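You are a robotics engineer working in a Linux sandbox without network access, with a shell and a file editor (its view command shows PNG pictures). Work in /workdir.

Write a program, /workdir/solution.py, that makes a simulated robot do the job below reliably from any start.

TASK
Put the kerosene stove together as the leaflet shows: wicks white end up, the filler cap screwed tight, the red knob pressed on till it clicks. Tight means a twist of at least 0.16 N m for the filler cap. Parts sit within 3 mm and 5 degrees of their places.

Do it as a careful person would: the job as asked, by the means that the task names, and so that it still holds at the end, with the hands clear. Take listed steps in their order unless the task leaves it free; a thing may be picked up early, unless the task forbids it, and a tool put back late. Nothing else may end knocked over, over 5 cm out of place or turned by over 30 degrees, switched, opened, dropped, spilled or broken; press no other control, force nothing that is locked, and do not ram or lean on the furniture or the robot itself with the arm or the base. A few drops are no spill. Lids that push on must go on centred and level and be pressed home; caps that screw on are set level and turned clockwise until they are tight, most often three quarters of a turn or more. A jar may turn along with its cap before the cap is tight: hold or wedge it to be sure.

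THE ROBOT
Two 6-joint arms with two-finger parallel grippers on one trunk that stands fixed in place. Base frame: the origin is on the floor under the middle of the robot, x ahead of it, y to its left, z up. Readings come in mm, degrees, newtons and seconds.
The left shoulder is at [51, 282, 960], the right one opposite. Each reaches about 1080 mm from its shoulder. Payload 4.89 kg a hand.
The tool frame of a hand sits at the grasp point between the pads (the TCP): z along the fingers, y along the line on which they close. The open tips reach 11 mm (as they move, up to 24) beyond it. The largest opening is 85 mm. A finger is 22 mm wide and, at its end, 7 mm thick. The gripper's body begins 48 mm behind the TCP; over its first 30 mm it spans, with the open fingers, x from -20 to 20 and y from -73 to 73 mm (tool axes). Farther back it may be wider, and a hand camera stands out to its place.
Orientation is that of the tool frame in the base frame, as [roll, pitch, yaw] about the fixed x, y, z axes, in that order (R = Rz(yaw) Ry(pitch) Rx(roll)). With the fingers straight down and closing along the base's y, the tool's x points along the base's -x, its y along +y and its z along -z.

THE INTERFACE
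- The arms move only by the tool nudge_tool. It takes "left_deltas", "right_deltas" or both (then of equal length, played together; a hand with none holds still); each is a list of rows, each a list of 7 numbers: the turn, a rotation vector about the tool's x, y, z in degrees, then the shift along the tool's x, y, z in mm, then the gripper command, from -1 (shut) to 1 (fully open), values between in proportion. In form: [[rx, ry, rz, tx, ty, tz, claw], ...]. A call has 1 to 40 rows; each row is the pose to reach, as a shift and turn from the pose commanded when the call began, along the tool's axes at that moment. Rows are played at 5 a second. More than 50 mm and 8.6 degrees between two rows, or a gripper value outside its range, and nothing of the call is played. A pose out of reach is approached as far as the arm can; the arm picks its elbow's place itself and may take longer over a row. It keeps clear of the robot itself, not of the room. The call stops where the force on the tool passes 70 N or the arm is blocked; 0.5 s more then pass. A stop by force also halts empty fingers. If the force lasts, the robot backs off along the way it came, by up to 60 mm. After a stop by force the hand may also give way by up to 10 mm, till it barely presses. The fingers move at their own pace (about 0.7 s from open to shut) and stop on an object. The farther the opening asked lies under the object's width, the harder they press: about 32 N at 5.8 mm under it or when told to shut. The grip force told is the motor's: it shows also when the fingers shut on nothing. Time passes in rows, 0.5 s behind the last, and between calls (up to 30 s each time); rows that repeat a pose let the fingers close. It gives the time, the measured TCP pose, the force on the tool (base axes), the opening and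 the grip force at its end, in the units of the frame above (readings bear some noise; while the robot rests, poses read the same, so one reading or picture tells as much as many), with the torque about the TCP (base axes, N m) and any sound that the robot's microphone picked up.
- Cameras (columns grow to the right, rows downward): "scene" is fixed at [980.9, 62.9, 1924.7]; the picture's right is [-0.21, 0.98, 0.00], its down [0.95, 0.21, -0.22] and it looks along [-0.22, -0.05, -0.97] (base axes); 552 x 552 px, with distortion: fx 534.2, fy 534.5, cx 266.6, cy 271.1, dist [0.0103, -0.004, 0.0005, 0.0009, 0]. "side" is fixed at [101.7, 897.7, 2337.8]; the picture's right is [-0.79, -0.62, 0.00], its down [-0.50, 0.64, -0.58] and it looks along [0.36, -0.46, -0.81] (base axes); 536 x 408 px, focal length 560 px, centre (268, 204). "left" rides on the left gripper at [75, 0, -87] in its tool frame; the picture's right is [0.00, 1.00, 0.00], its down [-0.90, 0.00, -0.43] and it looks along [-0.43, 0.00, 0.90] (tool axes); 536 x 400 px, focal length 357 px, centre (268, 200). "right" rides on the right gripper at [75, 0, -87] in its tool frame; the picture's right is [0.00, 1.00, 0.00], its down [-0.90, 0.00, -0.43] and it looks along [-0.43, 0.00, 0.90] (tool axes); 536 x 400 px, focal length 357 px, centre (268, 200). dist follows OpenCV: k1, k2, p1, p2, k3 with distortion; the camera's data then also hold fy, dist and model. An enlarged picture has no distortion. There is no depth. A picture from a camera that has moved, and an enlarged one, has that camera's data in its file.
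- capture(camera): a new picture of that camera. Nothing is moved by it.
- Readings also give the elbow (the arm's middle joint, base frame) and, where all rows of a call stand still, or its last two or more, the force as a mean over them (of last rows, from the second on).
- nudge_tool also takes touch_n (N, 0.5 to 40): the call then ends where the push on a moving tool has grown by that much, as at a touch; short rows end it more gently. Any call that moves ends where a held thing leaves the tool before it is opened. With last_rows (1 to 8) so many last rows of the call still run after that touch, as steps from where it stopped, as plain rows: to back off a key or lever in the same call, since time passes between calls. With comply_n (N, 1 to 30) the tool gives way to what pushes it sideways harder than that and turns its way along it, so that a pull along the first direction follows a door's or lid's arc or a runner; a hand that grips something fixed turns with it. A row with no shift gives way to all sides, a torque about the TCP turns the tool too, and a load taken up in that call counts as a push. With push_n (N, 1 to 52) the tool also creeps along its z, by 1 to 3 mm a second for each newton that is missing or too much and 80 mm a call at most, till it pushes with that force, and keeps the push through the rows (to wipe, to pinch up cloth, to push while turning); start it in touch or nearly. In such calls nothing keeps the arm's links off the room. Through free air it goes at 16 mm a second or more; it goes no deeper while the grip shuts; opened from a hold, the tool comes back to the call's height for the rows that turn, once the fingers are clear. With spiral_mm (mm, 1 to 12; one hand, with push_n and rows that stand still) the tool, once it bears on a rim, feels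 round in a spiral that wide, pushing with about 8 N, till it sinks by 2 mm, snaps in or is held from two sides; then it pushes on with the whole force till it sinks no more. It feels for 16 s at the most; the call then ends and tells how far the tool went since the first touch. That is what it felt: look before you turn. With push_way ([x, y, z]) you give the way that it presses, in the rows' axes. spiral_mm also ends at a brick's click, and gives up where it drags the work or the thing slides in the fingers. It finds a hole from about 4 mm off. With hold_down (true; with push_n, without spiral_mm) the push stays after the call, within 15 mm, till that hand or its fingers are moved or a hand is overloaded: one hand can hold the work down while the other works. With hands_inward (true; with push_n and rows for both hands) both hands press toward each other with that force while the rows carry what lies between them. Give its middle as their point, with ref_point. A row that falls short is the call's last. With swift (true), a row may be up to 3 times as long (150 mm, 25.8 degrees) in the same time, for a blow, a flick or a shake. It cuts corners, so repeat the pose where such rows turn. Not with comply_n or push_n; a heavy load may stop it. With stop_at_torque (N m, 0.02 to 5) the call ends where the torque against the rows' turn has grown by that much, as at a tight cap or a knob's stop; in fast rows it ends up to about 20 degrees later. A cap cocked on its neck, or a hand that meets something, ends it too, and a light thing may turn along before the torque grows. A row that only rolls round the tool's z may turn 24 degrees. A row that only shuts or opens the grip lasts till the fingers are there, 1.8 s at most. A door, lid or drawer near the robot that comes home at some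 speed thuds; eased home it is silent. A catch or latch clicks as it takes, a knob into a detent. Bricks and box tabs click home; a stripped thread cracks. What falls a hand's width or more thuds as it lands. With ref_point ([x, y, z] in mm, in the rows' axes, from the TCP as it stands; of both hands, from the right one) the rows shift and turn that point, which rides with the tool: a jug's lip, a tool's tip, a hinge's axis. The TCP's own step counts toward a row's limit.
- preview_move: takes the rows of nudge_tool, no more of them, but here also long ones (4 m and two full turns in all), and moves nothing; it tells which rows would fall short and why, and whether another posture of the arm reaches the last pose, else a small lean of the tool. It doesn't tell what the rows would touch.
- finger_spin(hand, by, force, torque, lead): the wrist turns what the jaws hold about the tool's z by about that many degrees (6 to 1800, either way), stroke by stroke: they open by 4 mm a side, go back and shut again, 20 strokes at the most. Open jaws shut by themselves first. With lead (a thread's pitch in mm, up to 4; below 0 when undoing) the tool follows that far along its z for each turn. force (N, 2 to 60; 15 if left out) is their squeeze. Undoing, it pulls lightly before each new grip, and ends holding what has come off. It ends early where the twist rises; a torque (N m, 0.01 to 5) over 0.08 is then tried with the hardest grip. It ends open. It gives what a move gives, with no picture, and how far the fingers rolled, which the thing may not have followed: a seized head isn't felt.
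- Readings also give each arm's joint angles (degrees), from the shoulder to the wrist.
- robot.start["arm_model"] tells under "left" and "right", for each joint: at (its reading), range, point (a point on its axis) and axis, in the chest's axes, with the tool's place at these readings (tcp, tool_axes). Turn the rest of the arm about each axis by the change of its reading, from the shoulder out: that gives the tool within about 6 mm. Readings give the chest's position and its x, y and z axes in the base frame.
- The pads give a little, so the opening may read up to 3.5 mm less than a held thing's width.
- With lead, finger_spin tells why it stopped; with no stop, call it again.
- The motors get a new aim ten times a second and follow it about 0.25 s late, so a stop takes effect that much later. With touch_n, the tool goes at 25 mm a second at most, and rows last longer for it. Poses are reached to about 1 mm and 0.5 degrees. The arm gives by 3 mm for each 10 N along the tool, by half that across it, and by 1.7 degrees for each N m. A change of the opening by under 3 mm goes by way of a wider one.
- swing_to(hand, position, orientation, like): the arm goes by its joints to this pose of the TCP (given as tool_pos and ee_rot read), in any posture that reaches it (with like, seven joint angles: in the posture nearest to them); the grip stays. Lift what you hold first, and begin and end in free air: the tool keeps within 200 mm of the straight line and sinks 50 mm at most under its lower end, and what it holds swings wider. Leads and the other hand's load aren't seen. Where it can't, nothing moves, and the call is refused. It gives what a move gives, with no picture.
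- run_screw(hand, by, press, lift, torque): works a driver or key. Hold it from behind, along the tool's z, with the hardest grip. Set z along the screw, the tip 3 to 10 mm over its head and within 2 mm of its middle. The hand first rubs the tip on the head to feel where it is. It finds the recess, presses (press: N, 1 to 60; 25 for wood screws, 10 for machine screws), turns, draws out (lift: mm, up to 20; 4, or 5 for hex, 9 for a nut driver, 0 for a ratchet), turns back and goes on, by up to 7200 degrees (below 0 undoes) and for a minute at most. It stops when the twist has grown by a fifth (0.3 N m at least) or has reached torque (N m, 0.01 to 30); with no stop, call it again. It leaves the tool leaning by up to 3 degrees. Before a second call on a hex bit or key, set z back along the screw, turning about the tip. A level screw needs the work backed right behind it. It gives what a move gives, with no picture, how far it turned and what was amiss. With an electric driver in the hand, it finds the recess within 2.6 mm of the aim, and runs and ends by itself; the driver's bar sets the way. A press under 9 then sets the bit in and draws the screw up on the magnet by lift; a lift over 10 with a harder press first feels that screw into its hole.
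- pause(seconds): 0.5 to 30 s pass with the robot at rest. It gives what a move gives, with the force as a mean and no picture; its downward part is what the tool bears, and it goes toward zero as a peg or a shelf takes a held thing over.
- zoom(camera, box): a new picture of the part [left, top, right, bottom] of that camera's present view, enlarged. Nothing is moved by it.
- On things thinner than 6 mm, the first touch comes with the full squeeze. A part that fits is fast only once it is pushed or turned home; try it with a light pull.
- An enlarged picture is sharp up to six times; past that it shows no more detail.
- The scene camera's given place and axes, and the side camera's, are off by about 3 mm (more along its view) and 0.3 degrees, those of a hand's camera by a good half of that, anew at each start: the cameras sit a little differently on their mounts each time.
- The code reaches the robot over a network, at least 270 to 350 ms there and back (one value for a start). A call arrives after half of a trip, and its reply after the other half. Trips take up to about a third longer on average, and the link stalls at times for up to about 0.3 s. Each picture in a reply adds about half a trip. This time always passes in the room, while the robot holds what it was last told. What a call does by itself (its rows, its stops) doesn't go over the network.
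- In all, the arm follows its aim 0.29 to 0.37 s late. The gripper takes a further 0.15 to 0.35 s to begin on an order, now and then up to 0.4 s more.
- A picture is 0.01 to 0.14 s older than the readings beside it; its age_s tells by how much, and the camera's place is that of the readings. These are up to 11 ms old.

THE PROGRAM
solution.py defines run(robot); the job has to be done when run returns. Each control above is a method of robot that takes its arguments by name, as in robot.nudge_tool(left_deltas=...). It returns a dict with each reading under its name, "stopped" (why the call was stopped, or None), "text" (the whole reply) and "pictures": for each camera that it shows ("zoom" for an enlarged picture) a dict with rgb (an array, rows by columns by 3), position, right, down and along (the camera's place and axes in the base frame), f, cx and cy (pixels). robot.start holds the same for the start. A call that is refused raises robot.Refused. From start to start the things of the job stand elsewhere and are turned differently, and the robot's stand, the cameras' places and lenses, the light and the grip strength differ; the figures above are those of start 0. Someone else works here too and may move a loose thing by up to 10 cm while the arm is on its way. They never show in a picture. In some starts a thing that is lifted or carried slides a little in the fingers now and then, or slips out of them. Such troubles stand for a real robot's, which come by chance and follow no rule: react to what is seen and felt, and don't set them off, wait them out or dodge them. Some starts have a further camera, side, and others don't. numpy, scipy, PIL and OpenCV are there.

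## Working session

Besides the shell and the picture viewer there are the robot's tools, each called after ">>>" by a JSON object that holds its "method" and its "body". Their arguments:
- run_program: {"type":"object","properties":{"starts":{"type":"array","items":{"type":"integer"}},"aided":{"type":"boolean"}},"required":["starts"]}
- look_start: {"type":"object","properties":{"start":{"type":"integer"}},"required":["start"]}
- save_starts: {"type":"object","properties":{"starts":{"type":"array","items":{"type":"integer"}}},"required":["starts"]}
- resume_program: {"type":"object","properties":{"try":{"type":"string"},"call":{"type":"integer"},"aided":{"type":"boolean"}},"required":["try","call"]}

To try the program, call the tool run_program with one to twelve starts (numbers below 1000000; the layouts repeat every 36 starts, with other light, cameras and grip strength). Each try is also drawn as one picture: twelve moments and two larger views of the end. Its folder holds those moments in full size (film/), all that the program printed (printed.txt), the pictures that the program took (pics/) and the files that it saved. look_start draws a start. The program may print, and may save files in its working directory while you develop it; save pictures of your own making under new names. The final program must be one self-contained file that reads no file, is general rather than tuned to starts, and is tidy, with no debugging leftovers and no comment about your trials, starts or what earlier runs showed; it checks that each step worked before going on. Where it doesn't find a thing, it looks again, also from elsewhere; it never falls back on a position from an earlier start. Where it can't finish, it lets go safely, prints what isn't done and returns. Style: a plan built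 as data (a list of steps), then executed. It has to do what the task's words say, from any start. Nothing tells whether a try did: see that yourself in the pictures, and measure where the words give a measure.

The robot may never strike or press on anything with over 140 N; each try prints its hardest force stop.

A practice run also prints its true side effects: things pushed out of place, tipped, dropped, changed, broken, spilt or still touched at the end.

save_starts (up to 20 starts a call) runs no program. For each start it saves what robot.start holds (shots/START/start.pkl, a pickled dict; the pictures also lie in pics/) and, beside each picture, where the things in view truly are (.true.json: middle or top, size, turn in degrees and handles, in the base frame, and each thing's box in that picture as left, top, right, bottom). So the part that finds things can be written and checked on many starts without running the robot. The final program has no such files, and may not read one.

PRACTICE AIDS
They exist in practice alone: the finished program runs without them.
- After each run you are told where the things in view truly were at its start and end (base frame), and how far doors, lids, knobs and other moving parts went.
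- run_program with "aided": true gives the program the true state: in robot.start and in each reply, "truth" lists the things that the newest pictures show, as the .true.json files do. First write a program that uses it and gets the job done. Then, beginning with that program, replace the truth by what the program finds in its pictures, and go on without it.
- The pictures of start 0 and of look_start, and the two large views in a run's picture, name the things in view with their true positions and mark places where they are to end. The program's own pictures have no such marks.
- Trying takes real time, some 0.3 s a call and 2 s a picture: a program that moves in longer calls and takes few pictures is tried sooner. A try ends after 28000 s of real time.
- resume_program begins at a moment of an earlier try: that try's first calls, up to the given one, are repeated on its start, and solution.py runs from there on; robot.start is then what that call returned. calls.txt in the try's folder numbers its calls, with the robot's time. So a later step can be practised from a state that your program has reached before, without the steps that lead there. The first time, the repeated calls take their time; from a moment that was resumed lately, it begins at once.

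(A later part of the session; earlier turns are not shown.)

>>> {"method": "run_program", "body": {"starts": [26,27,28,29,30,31,32,33,34,35]}}

```text
start 26: the program ran to its end; ended at 1082 s after 475 calls; force stops 0; side effects: none; picture: runs/051_start26/film.png
truly, at the start (base frame, mm): stove tank middle [844.0, 99.0, 794.0], turned -90.0 degrees; wick middle [782.0, -78.0, 766.0], turned -92.0 degrees; wick middle [781.0, -114.0, 766.0], turned -92.0 degrees; wick middle [780.0, -150.0, 766.0], turned -92.0 degrees; wick middle [779.0, -186.0, 766.0], turned -92.0 degrees; wick middle [820.0, -79.0, 766.0], turned -92.0 degrees; wick middle [819.0, -115.0, 766.0], turned -92.0 degrees; wick middle [818.0, -151.0, 766.0], turned -92.0 degrees; wick middle [817.0, -187.0, 766.0], turned -92.0 degrees; inner chimney middle [744.0, -391.0, 777.0], turned -165.0 degrees; outer chimney middle [927.0, -346.0, 787.0], turned 95.0 degrees; heat shield middle [949.0, -143.0, 795.0], turned -102.0 degrees; flame spreader middle [801.0, -258.0, 753.0], turned -99.0 degrees; stove post middle [674.0, 466.0, 818.0], turned -93.0 degrees; stove post middle [672.0, 420.0, 818.0], turned -93.0 degrees; stove post middle [669.0, 374.0, 818.0], turned -93.0 degrees
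truly, at the end (base frame, mm): stove tank middle [745.0, 109.0, 794.0], turned -88.0 degrees; wick middle [709.0, 93.0, 846.0], turned -109.0 degrees; wick middle [731.0, 73.0, 846.0], turned -68.0 degrees; wick middle [761.0, 74.0, 846.0], turned -118.0 degrees; wick middle [781.0, 96.0, 846.0], turned -79.0 degrees; wick middle [780.0, 126.0, 846.0], turned -69.0 degrees; wick middle [758.0, 146.0, 846.0], turned -67.0 degrees; wick middle [729.0, 145.0, 846.0], turned -58.0 degrees; inner chimney middle [744.0, 109.0, 877.0], turned -123.0 degrees; outer chimney middle [745.0, 108.0, 872.0], turned 136.0 degrees; heat shield middle [744.0, 109.0, 870.0], turned -89.0 degrees; flame spreader middle [744.0, 109.0, 920.0], turned -68.0 degrees; stove post middle [670.0, 179.0, 888.0], turned -117.0 degrees; stove post middle [814.0, 184.0, 888.0], turned -108.0 degrees; stove post middle [819.0, 40.0, 888.0], turned -118.0 degrees; stove post middle [675.0, 35.0, 888.0], turned -118.0 degrees
The stove is put together.

start 27: the program ran to its end; ended at 734 s after 364 calls; force stops 0; side effects: none; picture: runs/051_start27/film.png
truly, at the start (base frame, mm): stove tank middle [875.0, 93.0, 794.0], turned -92.0 degrees; wick middle [666.0, -60.0, 766.0], turned -97.0 degrees; wick middle [661.0, -96.0, 766.0], turned -97.0 degrees; wick middle [657.0, -132.0, 766.0], turned -97.0 degrees; wick middle [652.0, -168.0, 766.0], turned -97.0 degrees; wick middle [704.0, -65.0, 766.0], turned -97.0 degrees; wick middle [699.0, -101.0, 766.0], turned -97.0 degrees; wick middle [695.0, -137.0, 766.0], turned -97.0 degrees; wick middle [690.0, -172.0, 766.0], turned -97.0 degrees; inner chimney middle [700.0, -422.0, 777.0], turned 166.0 degrees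; outer chimney middle [1033.0, -325.0, 787.0], turned 79.0 degrees; heat shield middle [925.0, -136.0, 795.0], turned -89.0 degrees; flame spreader middle [780.0, -304.0, 753.0], turned -1.0 degrees; stove post middle [691.0, 441.0, 818.0], turned -83.0 degrees; stove post middle [696.0, 395.0, 818.0], turned -83.0 degrees; stove post middle [701.0, 349.0, 818.0], turned -83.0 degrees
truly, at the end (base frame, mm): stove tank middle [761.0, 112.0, 794.0], turned -88.0 degrees; wick middle [652.0, -168.0, 766.0], turned -97.0 degrees; wick middle [690.0, -172.0, 766.0], turned -97.0 degrees; inner chimney middle [700.0, -422.0, 777.0], turned 166.0 degrees; outer chimney middle [1033.0, -325.0, 787.0], turned 79.0 degrees; heat shield middle [925.0, -136.0, 795.0], turned -89.0 degrees; flame spreader middle [780.0, -304.0, 753.0], turned -1.0 degrees; stove post middle [691.0, 441.0, 818.0], turned -83.0 degrees; stove post middle [696.0, 395.0, 818.0], turned -83.0 degrees; stove post middle [701.0, 349.0, 818.0], turned -83.0 degrees; stove post middle [706.0, 304.0, 818.0], turned -83.0 degrees; pan support middle [904.0, 392.0, 751.0], turned -106.0 degrees; filler cap middle [758.0, 213.0, 826.0], turned 127.0 degrees; wick knob middle [661.0, 109.0, 831.0], turned 158.0 degrees; post block middle [698.0, 372.0, 755.0], turned -83.0 degrees
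screw the filler cap on: the filler cap does not sit right
screw the filler cap on: the filler cap is stuck
screw the filler cap on: the filler cap is stuck
screw the filler cap on: the filler cap is stuck
screw the filler cap on: the filler cap is stuck
screw the filler cap on: the filler cap is stuck
screw the filler cap on: the filler cap is stuck
screw the filler cap on: the filler cap is stuck
screw the filler cap on: the filler cap is stuck
screw the filler cap on: the filler cap is stuck
screw the filler cap on: the filler cap is stuck
screw the filler cap on: the filler cap is stuck
Not done: screw the filler cap on; bring the tank within reach; put wick 1 in; put wick 2 in; put wick 3 in; put wick 4 in; put wick 5 in; put wick 6 in; put wick 7 in; put wick 8 in; set the inner chimney on; set the flame spreader on; set the outer chimney on; set the heat shield on; put post 1 in; put post 2 in; put post 3 in; put post 4 in; lay the pan support on; take the hands away

start 28: the program ran to its end; ended at 1037 s after 464 calls; force stops 0; side effects: none; picture: runs/051_start28/film.png
truly, at the start (base frame, mm): stove tank middle [768.0, 39.0, 794.0], turned 0.0 degrees; wick middle [694.0, -130.0, 766.0], turned -105.0 degrees; wick middle [684.0, -165.0, 766.0], turned -105.0 degrees; wick middle [674.0, -200.0, 766.0], turned -105.0 degrees; wick middle [665.0, -234.0, 766.0], turned -105.0 degrees; wick middle [730.0, -141.0, 766.0], turned -105.0 degrees; wick middle [721.0, -175.0, 766.0], turned -105.0 degrees; wick middle [711.0, -210.0, 766.0], turned -105.0 degrees; wick middle [701.0, -245.0, 766.0], turned -105.0 degrees; inner chimney middle [829.0, -337.0, 777.0], turned 153.0 degrees; outer chimney middle [1005.0, -432.0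, 787.0], turned 45.0 degrees; heat shield middle [1021.0, -228.0, 795.0], turned 74.0 degrees; flame spreader middle [843.0, -239.0, 753.0], turned -71.0 degrees; stove post middle [670.0, 443.0, 818.0], turned -94.0 degrees; stove post middle [668.0, 397.0, 818.0], turned -94.0 degrees; stove post middle [665.0, 351.0, 818.0], turned -94.0 degrees
truly, at the end (base frame, mm): stove tank middle [768.0, 39.0, 794.0], turned 0.0 degrees; wick middle [782.0, 3.0, 846.0], turned -121.0 degrees; wick middle [804.0, 54.0, 846.0], turned -81.0 degrees; wick middle [783.0, 74.0, 846.0], turned -119.0 degrees; wick middle [753.0, 75.0, 846.0], turned -111.0 degrees; wick middle [732.0, 24.0, 846.0], turned -81.0 degrees; wick middle [753.0, 3.0, 846.0], turned -120.0 degrees; inner chimney middle [769.0, 39.0, 877.0], turned 172.0 degrees; outer chimney middle [769.0, 39.0, 872.0], turned 85.0 degrees; heat shield middle [768.0, 38.0, 870.0], turned 103.0 degrees; flame spreader middle [769.0, 40.0, 920.0], turned -53.0 degrees; stove post middle [695.0, -33.0, 888.0], turned -139.0 degrees; stove post middle [696.0, 111.0, 888.0], turned -121.0 degrees; stove post middle [841.0, 111.0, 888.0], turned -111.0 degrees; stove post middle [840.0, -34.0, 888.0], turned -121.0 degrees; pan support middle [768.0, 38.0, 961.0], turned -90.0 degrees
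lay the pan support on: the pan support is not where it was expected
The stove is put together.

start 29: the program ran to its end; ended at 1146 s after 496 calls; force stops 0; side effects: none; picture: runs/051_start29/film.png
truly, at the start (base frame, mm): stove tank middle [862.0, -24.0, 794.0], turned -95.0 degrees; wick middle [718.0, -290.0, 766.0], turned -84.0 degrees; wick middle [722.0, -326.0, 766.0], turned -84.0 degrees; wick middle [726.0, -362.0, 766.0], turned -84.0 degrees; wick middle [729.0, -397.0, 766.0], turned -84.0 degrees; wick middle [756.0, -286.0, 766.0], turned -84.0 degrees; wick middle [760.0, -322.0, 766.0], turned -84.0 degrees; wick middle [763.0, -358.0, 766.0], turned -84.0 degrees; wick middle [767.0, -393.0, 766.0], turned -84.0 degrees; inner chimney middle [734.0, -585.0, 777.0], turned 123.0 degrees; outer chimney middle [1025.0, -501.0, 787.0], turned 172.0 degrees; heat shield middle [1091.0, -197.0, 795.0], turned 92.0 degrees; flame spreader middle [649.0, -160.0, 753.0], turned 41.0 degrees; stove post middle [692.0, 351.0, 818.0], turned -101.0 degrees; stove post middle [683.0, 306.0, 818.0], turned -101.0 degrees; stove post middle [674.0, 261.0, 818.0], turned -101.0 degrees
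truly, at the end (base frame, mm): stove tank middle [816.0, 11.0, 794.0], turned -95.0 degrees; wick middle [779.0, -1.0, 846.0], turned -11.0 degrees; wick middle [798.0, -23.0, 846.0], turned -54.0 degrees; wick middle [854.0, 22.0, 846.0], turned -24.0 degrees; wick middle [850.0, -7.0, 846.0], turned -24.0 degrees; wick middle [834.0, 45.0, 846.0], turned -65.0 degrees; wick middle [804.0, 48.0, 846.0], turned -64.0 degrees; inner chimney middle [817.0, 11.0, 877.0], turned 168.0 degrees; outer chimney middle [816.0, 12.0, 872.0], turned -162.0 degrees; heat shield middle [817.0, 11.0, 870.0], turned 107.0 degrees; flame spreader middle [817.0, 9.0, 920.0], turned 57.0 degrees; stove post middle [751.0, 89.0, 888.0], turned -124.0 degrees; stove post middle [895.0, 76.0, 888.0], turned -117.0 degrees; stove post middle [882.0, -68.0, 888.0], turned -125.0 degrees; stove post middle [738.0, -55.0, 888.0], turned -115.0 degrees; pan support middle [816.0, 12.0, 961.0], turned 175.0 degrees
The stove is put together.

start 30: the program ran to its end; ended at 1518 s after 623 calls; force stops 0; side effects: none; picture: runs/051_start30/film.png
truly, at the start (base frame, mm): stove tank middle [896.0, 63.0, 794.0], turned -96.0 degrees; wick middle [715.0, -176.0, 766.0], turned -94.0 degrees; wick middle [712.0, -212.0, 766.0], turned -94.0 degrees; wick middle [710.0, -248.0, 766.0], turned -94.0 degrees; wick middle [708.0, -284.0, 766.0], turned -94.0 degrees; wick middle [753.0, -179.0, 766.0], turned -94.0 degrees; wick middle [750.0, -215.0, 766.0], turned -94.0 degrees; wick middle [748.0, -251.0, 766.0], turned -94.0 degrees; wick middle [745.0, -287.0, 766.0], turned -94.0 degrees; inner chimney middle [733.0, -448.0, 777.0], turned -171.0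 degrees; outer chimney middle [1053.0, -394.0, 787.0], turned -97.0 degrees; heat shield middle [1061.0, -187.0, 795.0], turned 107.0 degrees; flame spreader middle [862.0, -321.0, 753.0], turned 161.0 degrees; stove post middle [738.0, 416.0, 818.0], turned -99.0 degrees; stove post middle [730.0, 371.0, 818.0], turned -99.0 degrees; stove post middle [723.0, 326.0, 818.0], turned -99.0 degrees
truly, at the end (base frame, mm): stove tank middle [766.0, 80.0, 794.0], turned -93.0 degrees; wick middle [729.0, 67.0, 846.0], turned -113.0 degrees; wick middle [750.0, 44.0, 846.0], turned -153.0 degrees; wick middle [803.0, 92.0, 846.0], turned -85.0 degrees; wick middle [782.0, 115.0, 846.0], turned -103.0 degrees; inner chimney middle [766.0, 80.0, 877.0], turned -134.0 degrees; outer chimney middle [766.0, 81.0, 872.0], turned -52.0 degrees; heat shield middle [766.0, 79.0, 870.0], turned 135.0 degrees; flame spreader middle [766.0, 80.0, 920.0], turned -171.0 degrees; stove post middle [697.0, 155.0, 888.0], turned -121.0 degrees; stove post middle [841.0, 149.0, 888.0], turned -113.0 degrees; stove post middle [835.0, 4.0, 888.0], turned -124.0 degrees; stove post middle [691.0, 11.0, 888.0], turned -123.0 degrees; pan support middle [766.0, 80.0, 961.0], turned 88.0 degrees; filler cap middle [771.0, 181.0, 826.0], turned 157.0 degrees; wick knob middle [665.0, 84.0, 831.0], turned 7.0 degrees
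put wick 4 in: the wick slipped out of the fingers
put wick 6 in: the wick slipped out of the fingers
set the outer chimney on: the outer chimney slipped out of the fingers
The stove is put together.

start 31: the program ran to its end; ended at 1102 s after 475 calls; force stops 0; side effects: none; picture: runs/051_start31/film.png
truly, at the start (base frame, mm): stove tank middle [918.0, 137.0, 794.0], turned -5.0 degrees; wick middle [718.0, -144.0, 766.0], turned -94.0 degrees; wick middle [759.0, -110.0, 766.0], turned -94.0 degrees; wick middle [756.0, -146.0, 766.0], turned -94.0 degrees; inner chimney middle [792.0, -262.0, 777.0], turned 4.0 degrees; outer chimney middle [929.0, -329.0, 787.0], turned 91.0 degrees; heat shield middle [891.0, -130.0, 795.0], turned -93.0 degrees; flame spreader middle [798.0, -381.0, 753.0], turned -8.0 degrees; stove post middle [686.0, 412.0, 818.0], turned -85.0 degrees; stove post middle [690.0, 366.0, 818.0], turned -85.0 degrees; stove post middle [694.0, 321.0, 818.0], turned -85.0 degrees; stove post middle [698.0, 275.0, 818.0], turned -85.0 degrees; pan support middle [906.0, 443.0, 751.0], turned -175.0 degrees; filler cap middle [700.0, 164.0, 748.0], turned -49.0 degrees; wick knob middle [691.0, -386.0, 749.0], turned 143.0 degrees; post block middle [692.0, 343.0, 755.0], turned -85.0 degrees
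truly, at the end (base frame, mm): stove tank middle [834.0, 131.0, 794.0], turned -4.0 degrees; wick middle [846.0, 93.0, 846.0], turned -53.0 degrees; wick middle [869.0, 113.0, 846.0], turned -33.0 degrees; wick middle [821.0, 168.0, 846.0], turned -43.0 degrees; wick middle [799.0, 148.0, 846.0], turned -34.0 degrees; inner chimney middle [834.0, 131.0, 877.0], turned 30.0 degrees; outer chimney middle [834.0, 131.0, 872.0], turned 115.0 degrees; heat shield middle [834.0, 131.0, 870.0], turned -88.0 degrees; flame spreader middle [833.0, 132.0, 920.0], turned 28.0 degrees; stove post middle [757.0, 63.0, 888.0], turned -114.0 degrees; stove post middle [767.0, 208.0, 888.0], turned -94.0 degrees; stove post middle [911.0, 198.0, 888.0], turned -94.0 degrees; stove post middle [901.0, 54.0, 888.0], turned -93.0 degrees; pan support middle [835.0, 131.0, 961.0], turned 176.0 degrees; filler cap middle [733.0, 137.0, 826.0], turned -51.0 degrees; wick knob middle [827.0, 30.0, 831.0], turned 169.0 degrees
The stove is put together.

start 32: the program ran to its end; ended at 1047 s after 472 calls; force stops 0; side effects: none; picture: runs/051_start32/film.png
truly, at the start (base frame, mm): stove tank middle [837.0, 99.0, 794.0], turned -86.0 degrees; wick middle [725.0, -80.0, 766.0], turned -94.0 degrees; wick middle [723.0, -116.0, 766.0], turned -94.0 degrees; wick middle [720.0, -152.0, 766.0], turned -94.0 degrees; wick middle [718.0, -188.0, 766.0], turned -94.0 degrees; wick middle [763.0, -83.0, 766.0], turned -94.0 degrees; wick middle [761.0, -119.0, 766.0], turned -94.0 degrees; wick middle [758.0, -155.0, 766.0], turned -94.0 degrees; wick middle [756.0, -191.0, 766.0], turned -94.0 degrees; inner chimney middle [920.0, -277.0, 777.0], turned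 88.0 degrees; outer chimney middle [1074.0, -300.0, 787.0], turned -88.0 degrees; heat shield middle [892.0, -139.0, 795.0], turned -79.0 degrees; flame spreader middle [721.0, -375.0, 753.0], turned 163.0 degrees; stove post middle [701.0, 558.0, 818.0], turned -94.0 degrees; stove post middle [697.0, 512.0, 818.0], turned -94.0 degrees; stove post middle [694.0, 466.0, 818.0], turned -94.0 degrees
truly, at the end (base frame, mm): stove tank middle [743.0, 108.0, 794.0], turned -85.0 degrees; wick middle [709.0, 90.0, 846.0], turned -117.0 degrees; wick middle [731.0, 71.0, 846.0], turned -54.0 degrees; wick middle [761.0, 73.0, 846.0], turned -116.0 degrees; wick middle [778.0, 125.0, 846.0], turned -95.0 degrees; wick middle [756.0, 145.0, 846.0], turned -65.0 degrees; inner chimney middle [743.0, 108.0, 877.0], turned 111.0 degrees; outer chimney middle [744.0, 107.0, 872.0], turned -54.0 degrees; heat shield middle [743.0, 107.0, 870.0], turned -53.0 degrees; flame spreader middle [743.0, 109.0, 920.0], turned -164.0 degrees; stove post middle [666.0, 174.0, 888.0], turned -135.0 degrees; stove post middle [809.0, 185.0, 888.0], turned -125.0 degrees; stove post middle [821.0, 41.0, 888.0], turned -125.0 degrees; stove post middle [677.0, 30.0, 888.0], turned -135.0 degrees; pan support middle [744.0, 108.0, 961.0], turned 5.0 degrees; filler cap middle [735.0, 208.0, 826.0], turned -74.0 degrees
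put wick 5 in: the heat shield seems to have been moved
The stove is put together.

start 33: the program ran to its end; ended at 1176 s after 503 calls; force stops 0; side effects: none; picture: runs/051_start33/film.png
truly, at the start (base frame, mm): stove tank middle [885.0, -9.0, 794.0], turned -86.0 degrees; wick middle [660.0, -215.0, 766.0], turned -57.0 degrees; wick middle [680.0, -245.0, 766.0], turned -57.0 degrees; wick middle [700.0, -275.0, 766.0], turned -57.0 degrees; wick middle [720.0, -305.0, 766.0], turned -57.0 degrees; wick middle [692.0, -194.0, 766.0], turned -57.0 degrees; wick middle [712.0, -224.0, 766.0], turned -57.0 degrees; wick middle [732.0, -254.0, 766.0], turned -57.0 degrees; wick middle [752.0, -284.0, 766.0], turned -57.0 degrees; inner chimney middle [688.0, -484.0, 777.0], turned -157.0 degrees; outer chimney middle [1041.0, -429.0, 787.0], turned 133.0 degrees; heat shield middle [878.0, -243.0, 795.0], turned -89.0 degrees; flame spreader middle [675.0, -40.0, 753.0], turned -81.0 degrees; stove post middle [701.0, 427.0, 818.0], turned -104.0 degrees; stove post middle [690.0, 383.0, 818.0], turned -104.0 degrees; stove post middle [679.0, 338.0, 818.0], turned -104.0 degrees
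truly, at the end (base frame, mm): stove tank middle [859.0, 17.0, 794.0], turned -86.0 degrees; wick middle [824.0, 0.0, 846.0], turned -15.0 degrees; wick middle [894.0, 35.0, 846.0], turned -88.0 degrees; wick middle [846.0, -19.0, 846.0], turned -65.0 degrees; wick middle [871.0, 55.0, 846.0], turned -76.0 degrees; inner chimney middle [859.0, 18.0, 877.0], turned -113.0 degrees; outer chimney middle [858.0, 19.0, 872.0], turned 169.0 degrees; heat shield middle [859.0, 17.0, 870.0], turned -76.0 degrees; flame spreader middle [859.0, 18.0, 920.0], turned -65.0 degrees; stove post middle [782.0, 84.0, 888.0], turned -136.0 degrees; stove post middle [926.0, 94.0, 888.0], turned -126.0 degrees; stove post middle [936.0, -50.0, 888.0], turned -135.0 degrees; stove post middle [792.0, -59.0, 888.0], turned -126.0 degrees; pan support middle [859.0, 18.0, 961.0], turned -86.0 degrees; filler cap middle [852.0, 118.0, 826.0], turned -174.0 degrees; wick knob middle [758.0, 10.0, 831.0], turned 64.0 degrees
press the red knob on: the tank is not where it was expected
The stove is put together.

start 34: the program ran to its end; ended at 1076 s after 459 calls; force stops 0; side effects: none; picture: runs/051_start34/film.png
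truly, at the start (base frame, mm): stove tank middle [846.0, -62.0, 794.0], turned -95.0 degrees; wick middle [681.0, -233.0, 766.0], turned -87.0 degrees; wick middle [683.0, -269.0, 766.0], turned -87.0 degrees; wick middle [685.0, -305.0, 766.0], turned -87.0 degrees; wick middle [687.0, -341.0, 766.0], turned -87.0 degrees; wick middle [719.0, -231.0, 766.0], turned -87.0 degrees; wick middle [721.0, -267.0, 766.0], turned -87.0 degrees; wick middle [723.0, -303.0, 766.0], turned -87.0 degrees; wick middle [725.0, -338.0, 766.0], turned -87.0 degrees; inner chimney middle [806.0, -264.0, 777.0], turned 177.0 degrees; outer chimney middle [861.0, -484.0, 787.0], turned 0.0 degrees; heat shield middle [956.0, -313.0, 795.0], turned 79.0 degrees; flame spreader middle [751.0, -468.0, 753.0], turned 27.0 degrees; stove post middle [661.0, 348.0, 818.0], turned -84.0 degrees; stove post middle [666.0, 303.0, 818.0], turned -84.0 degrees; stove post middle [670.0, 257.0, 818.0], turned -84.0 degrees
truly, at the end (base frame, mm): stove tank middle [816.0, -6.0, 794.0], turned -94.0 degrees; wick middle [779.0, -19.0, 846.0], turned -73.0 degrees; wick middle [798.0, -41.0, 846.0], turned -104.0 degrees; wick middle [853.0, 5.0, 846.0], turned -23.0 degrees; wick middle [833.0, 28.0, 846.0], turned -64.0 degrees; inner chimney middle [816.0, -7.0, 877.0], turned -167.0 degrees; outer chimney middle [816.0, -6.0, 872.0], turned 35.0 degrees; heat shield middle [815.0, -7.0, 870.0], turned 105.0 degrees; flame spreader middle [816.0, -7.0, 920.0], turned 62.0 degrees; stove post middle [750.0, 71.0, 888.0], turned -104.0 degrees; stove post middle [894.0, 60.0, 888.0], turned -104.0 degrees; stove post middle [882.0, -84.0, 888.0], turned -104.0 degrees; stove post middle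 [739.0, -73.0, 888.0], turned -104.0 degrees; pan support middle [817.0, -7.0, 961.0], turned -94.0 degrees; filler cap middle [824.0, 94.0, 826.0], turned -85.0 degrees; wick knob middle [715.0, 1.0, 831.0], turned -169.0 degrees
lay the pan support on: the pan support is not where it was expected
The stove is put together.

start 35: the program ran to its end; ended at 1186 s after 533 calls; force stops 0; side effects: none; picture: runs/051_start35/film.png
truly, at the start (base frame, mm): stove tank middle [872.0, -9.0, 794.0], turned -89.0 degrees; wick middle [666.0, -175.0, 766.0], turned -93.0 degrees; wick middle [664.0, -211.0, 766.0], turned -93.0 degrees; wick middle [662.0, -247.0, 766.0], turned -93.0 degrees; wick middle [660.0, -283.0, 766.0], turned -93.0 degrees; wick middle [704.0, -177.0, 766.0], turned -93.0 degrees; wick middle [702.0, -213.0, 766.0], turned -93.0 degrees; wick middle [700.0, -249.0, 766.0], turned -93.0 degrees; wick middle [698.0, -285.0, 766.0], turned -93.0 degrees; inner chimney middle [824.0, -437.0, 777.0], turned -44.0 degrees; outer chimney middle [1050.0, -394.0, 787.0], turned 5.0 degrees; heat shield middle [865.0, -253.0, 795.0], turned -71.0 degrees; flame spreader middle [702.0, -515.0, 753.0], turned 97.0 degrees; stove post middle [681.0, 328.0, 818.0], turned -96.0 degrees; stove post middle [677.0, 282.0, 818.0], turned -96.0 degrees; stove post middle [672.0, 236.0, 818.0], turned -96.0 degrees
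truly, at the end (base frame, mm): stove tank middle [812.0, 4.0, 794.0], turned -89.0 degrees; wick middle [776.0, -12.0, 846.0], turned -120.0 degrees; wick middle [798.0, -32.0, 846.0], turned -162.0 degrees; wick middle [848.0, 19.0, 846.0], turned -80.0 degrees; wick middle [826.0, 40.0, 846.0], turned -55.0 degrees; inner chimney middle [812.0, 3.0, 877.0], turned -13.0 degrees; outer chimney middle [812.0, 4.0, 872.0], turned 26.0 degrees; heat shield middle [812.0, 3.0, 870.0], turned -78.0 degrees; flame spreader middle [813.0, 3.0, 920.0], turned 137.0 degrees; stove post middle [739.0, 75.0, 888.0], turned -120.0 degrees; stove post middle [883.0, 77.0, 888.0], turned -119.0 degrees; stove post middle [885.0, -67.0, 888.0], turned -109.0 degrees; stove post middle [741.0, -70.0, 888.0], turned -119.0 degrees; pan support middle [812.0, 3.0, 961.0], turned 1.0 degrees; filler cap middle [810.0, 105.0, 826.0], turned -128.0 degrees; wick knob middle [711.0, 2.0, 831.0], turned 123.0 degrees
put wick 6 in: the wick slipped out of the fingers
put post 3 in: the post slipped out of the fingers
lay the pan support on: the pan support slipped out of the fingers
The stove is put together.
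```

```bash
cd /workdir; ls runs | tail -15; ls runs/051_start27 runs/051_start27/film; cat runs/051_start27/printed.txt; wc -l solution.py src/*
```

```text
050_start21
050_start22
050_start4
050_start7
050_start8
051_start26
051_start27
051_start28
051_start29
051_start30
051_start31
051_start32
051_start33
051_start34
051_start35
runs/051_start27:
calls.txt
film
film.png
pics
printed.txt
solution.py

runs/051_start27/film:
00_0s.png
01_35s.png
02_72s.png
03_97s.png
04_142s.png
05_256s.png
06_365s.png
07_471s.png
08_577s.png
09_625s.png
10_696s.png
11_734s.png
screw the filler cap on: the filler cap does not sit right
screw the filler cap on: the filler cap is stuck
screw the filler cap on: the filler cap is stuck
screw the filler cap on: the filler cap is stuck
screw the filler cap on: the filler cap is stuck
screw the filler cap on: the filler cap is stuck
screw the filler cap on: the filler cap is stuck
screw the filler cap on: the filler cap is stuck
screw the filler cap on: the filler cap is stuck
screw the filler cap on: the filler cap is stuck
screw the filler cap on: the filler cap is stuck
screw the filler cap on: the filler cap is stuck
Not done: screw the filler cap on; bring the tank within reach; put wick 1 in; put wick 2 in; put wick 3 in; put wick 4 in; put wick 5 in; put wick 6 in; put wick 7 in; put wick 8 in; set the inner chimney on; set the flame spreader on; set the outer chimney on; set the heat shield on; put post 1 in; put post 2 in; put post 3 in; put post 4 in; lay the pan support on; take the hands away
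  2172 solution.py
   467 src/p1_parts.py
   410 src/p2_sight.py
   367 src/p3_arm.py
   338 src/p4_bench.py
   590 src/p5_job.py
  4344 total
```

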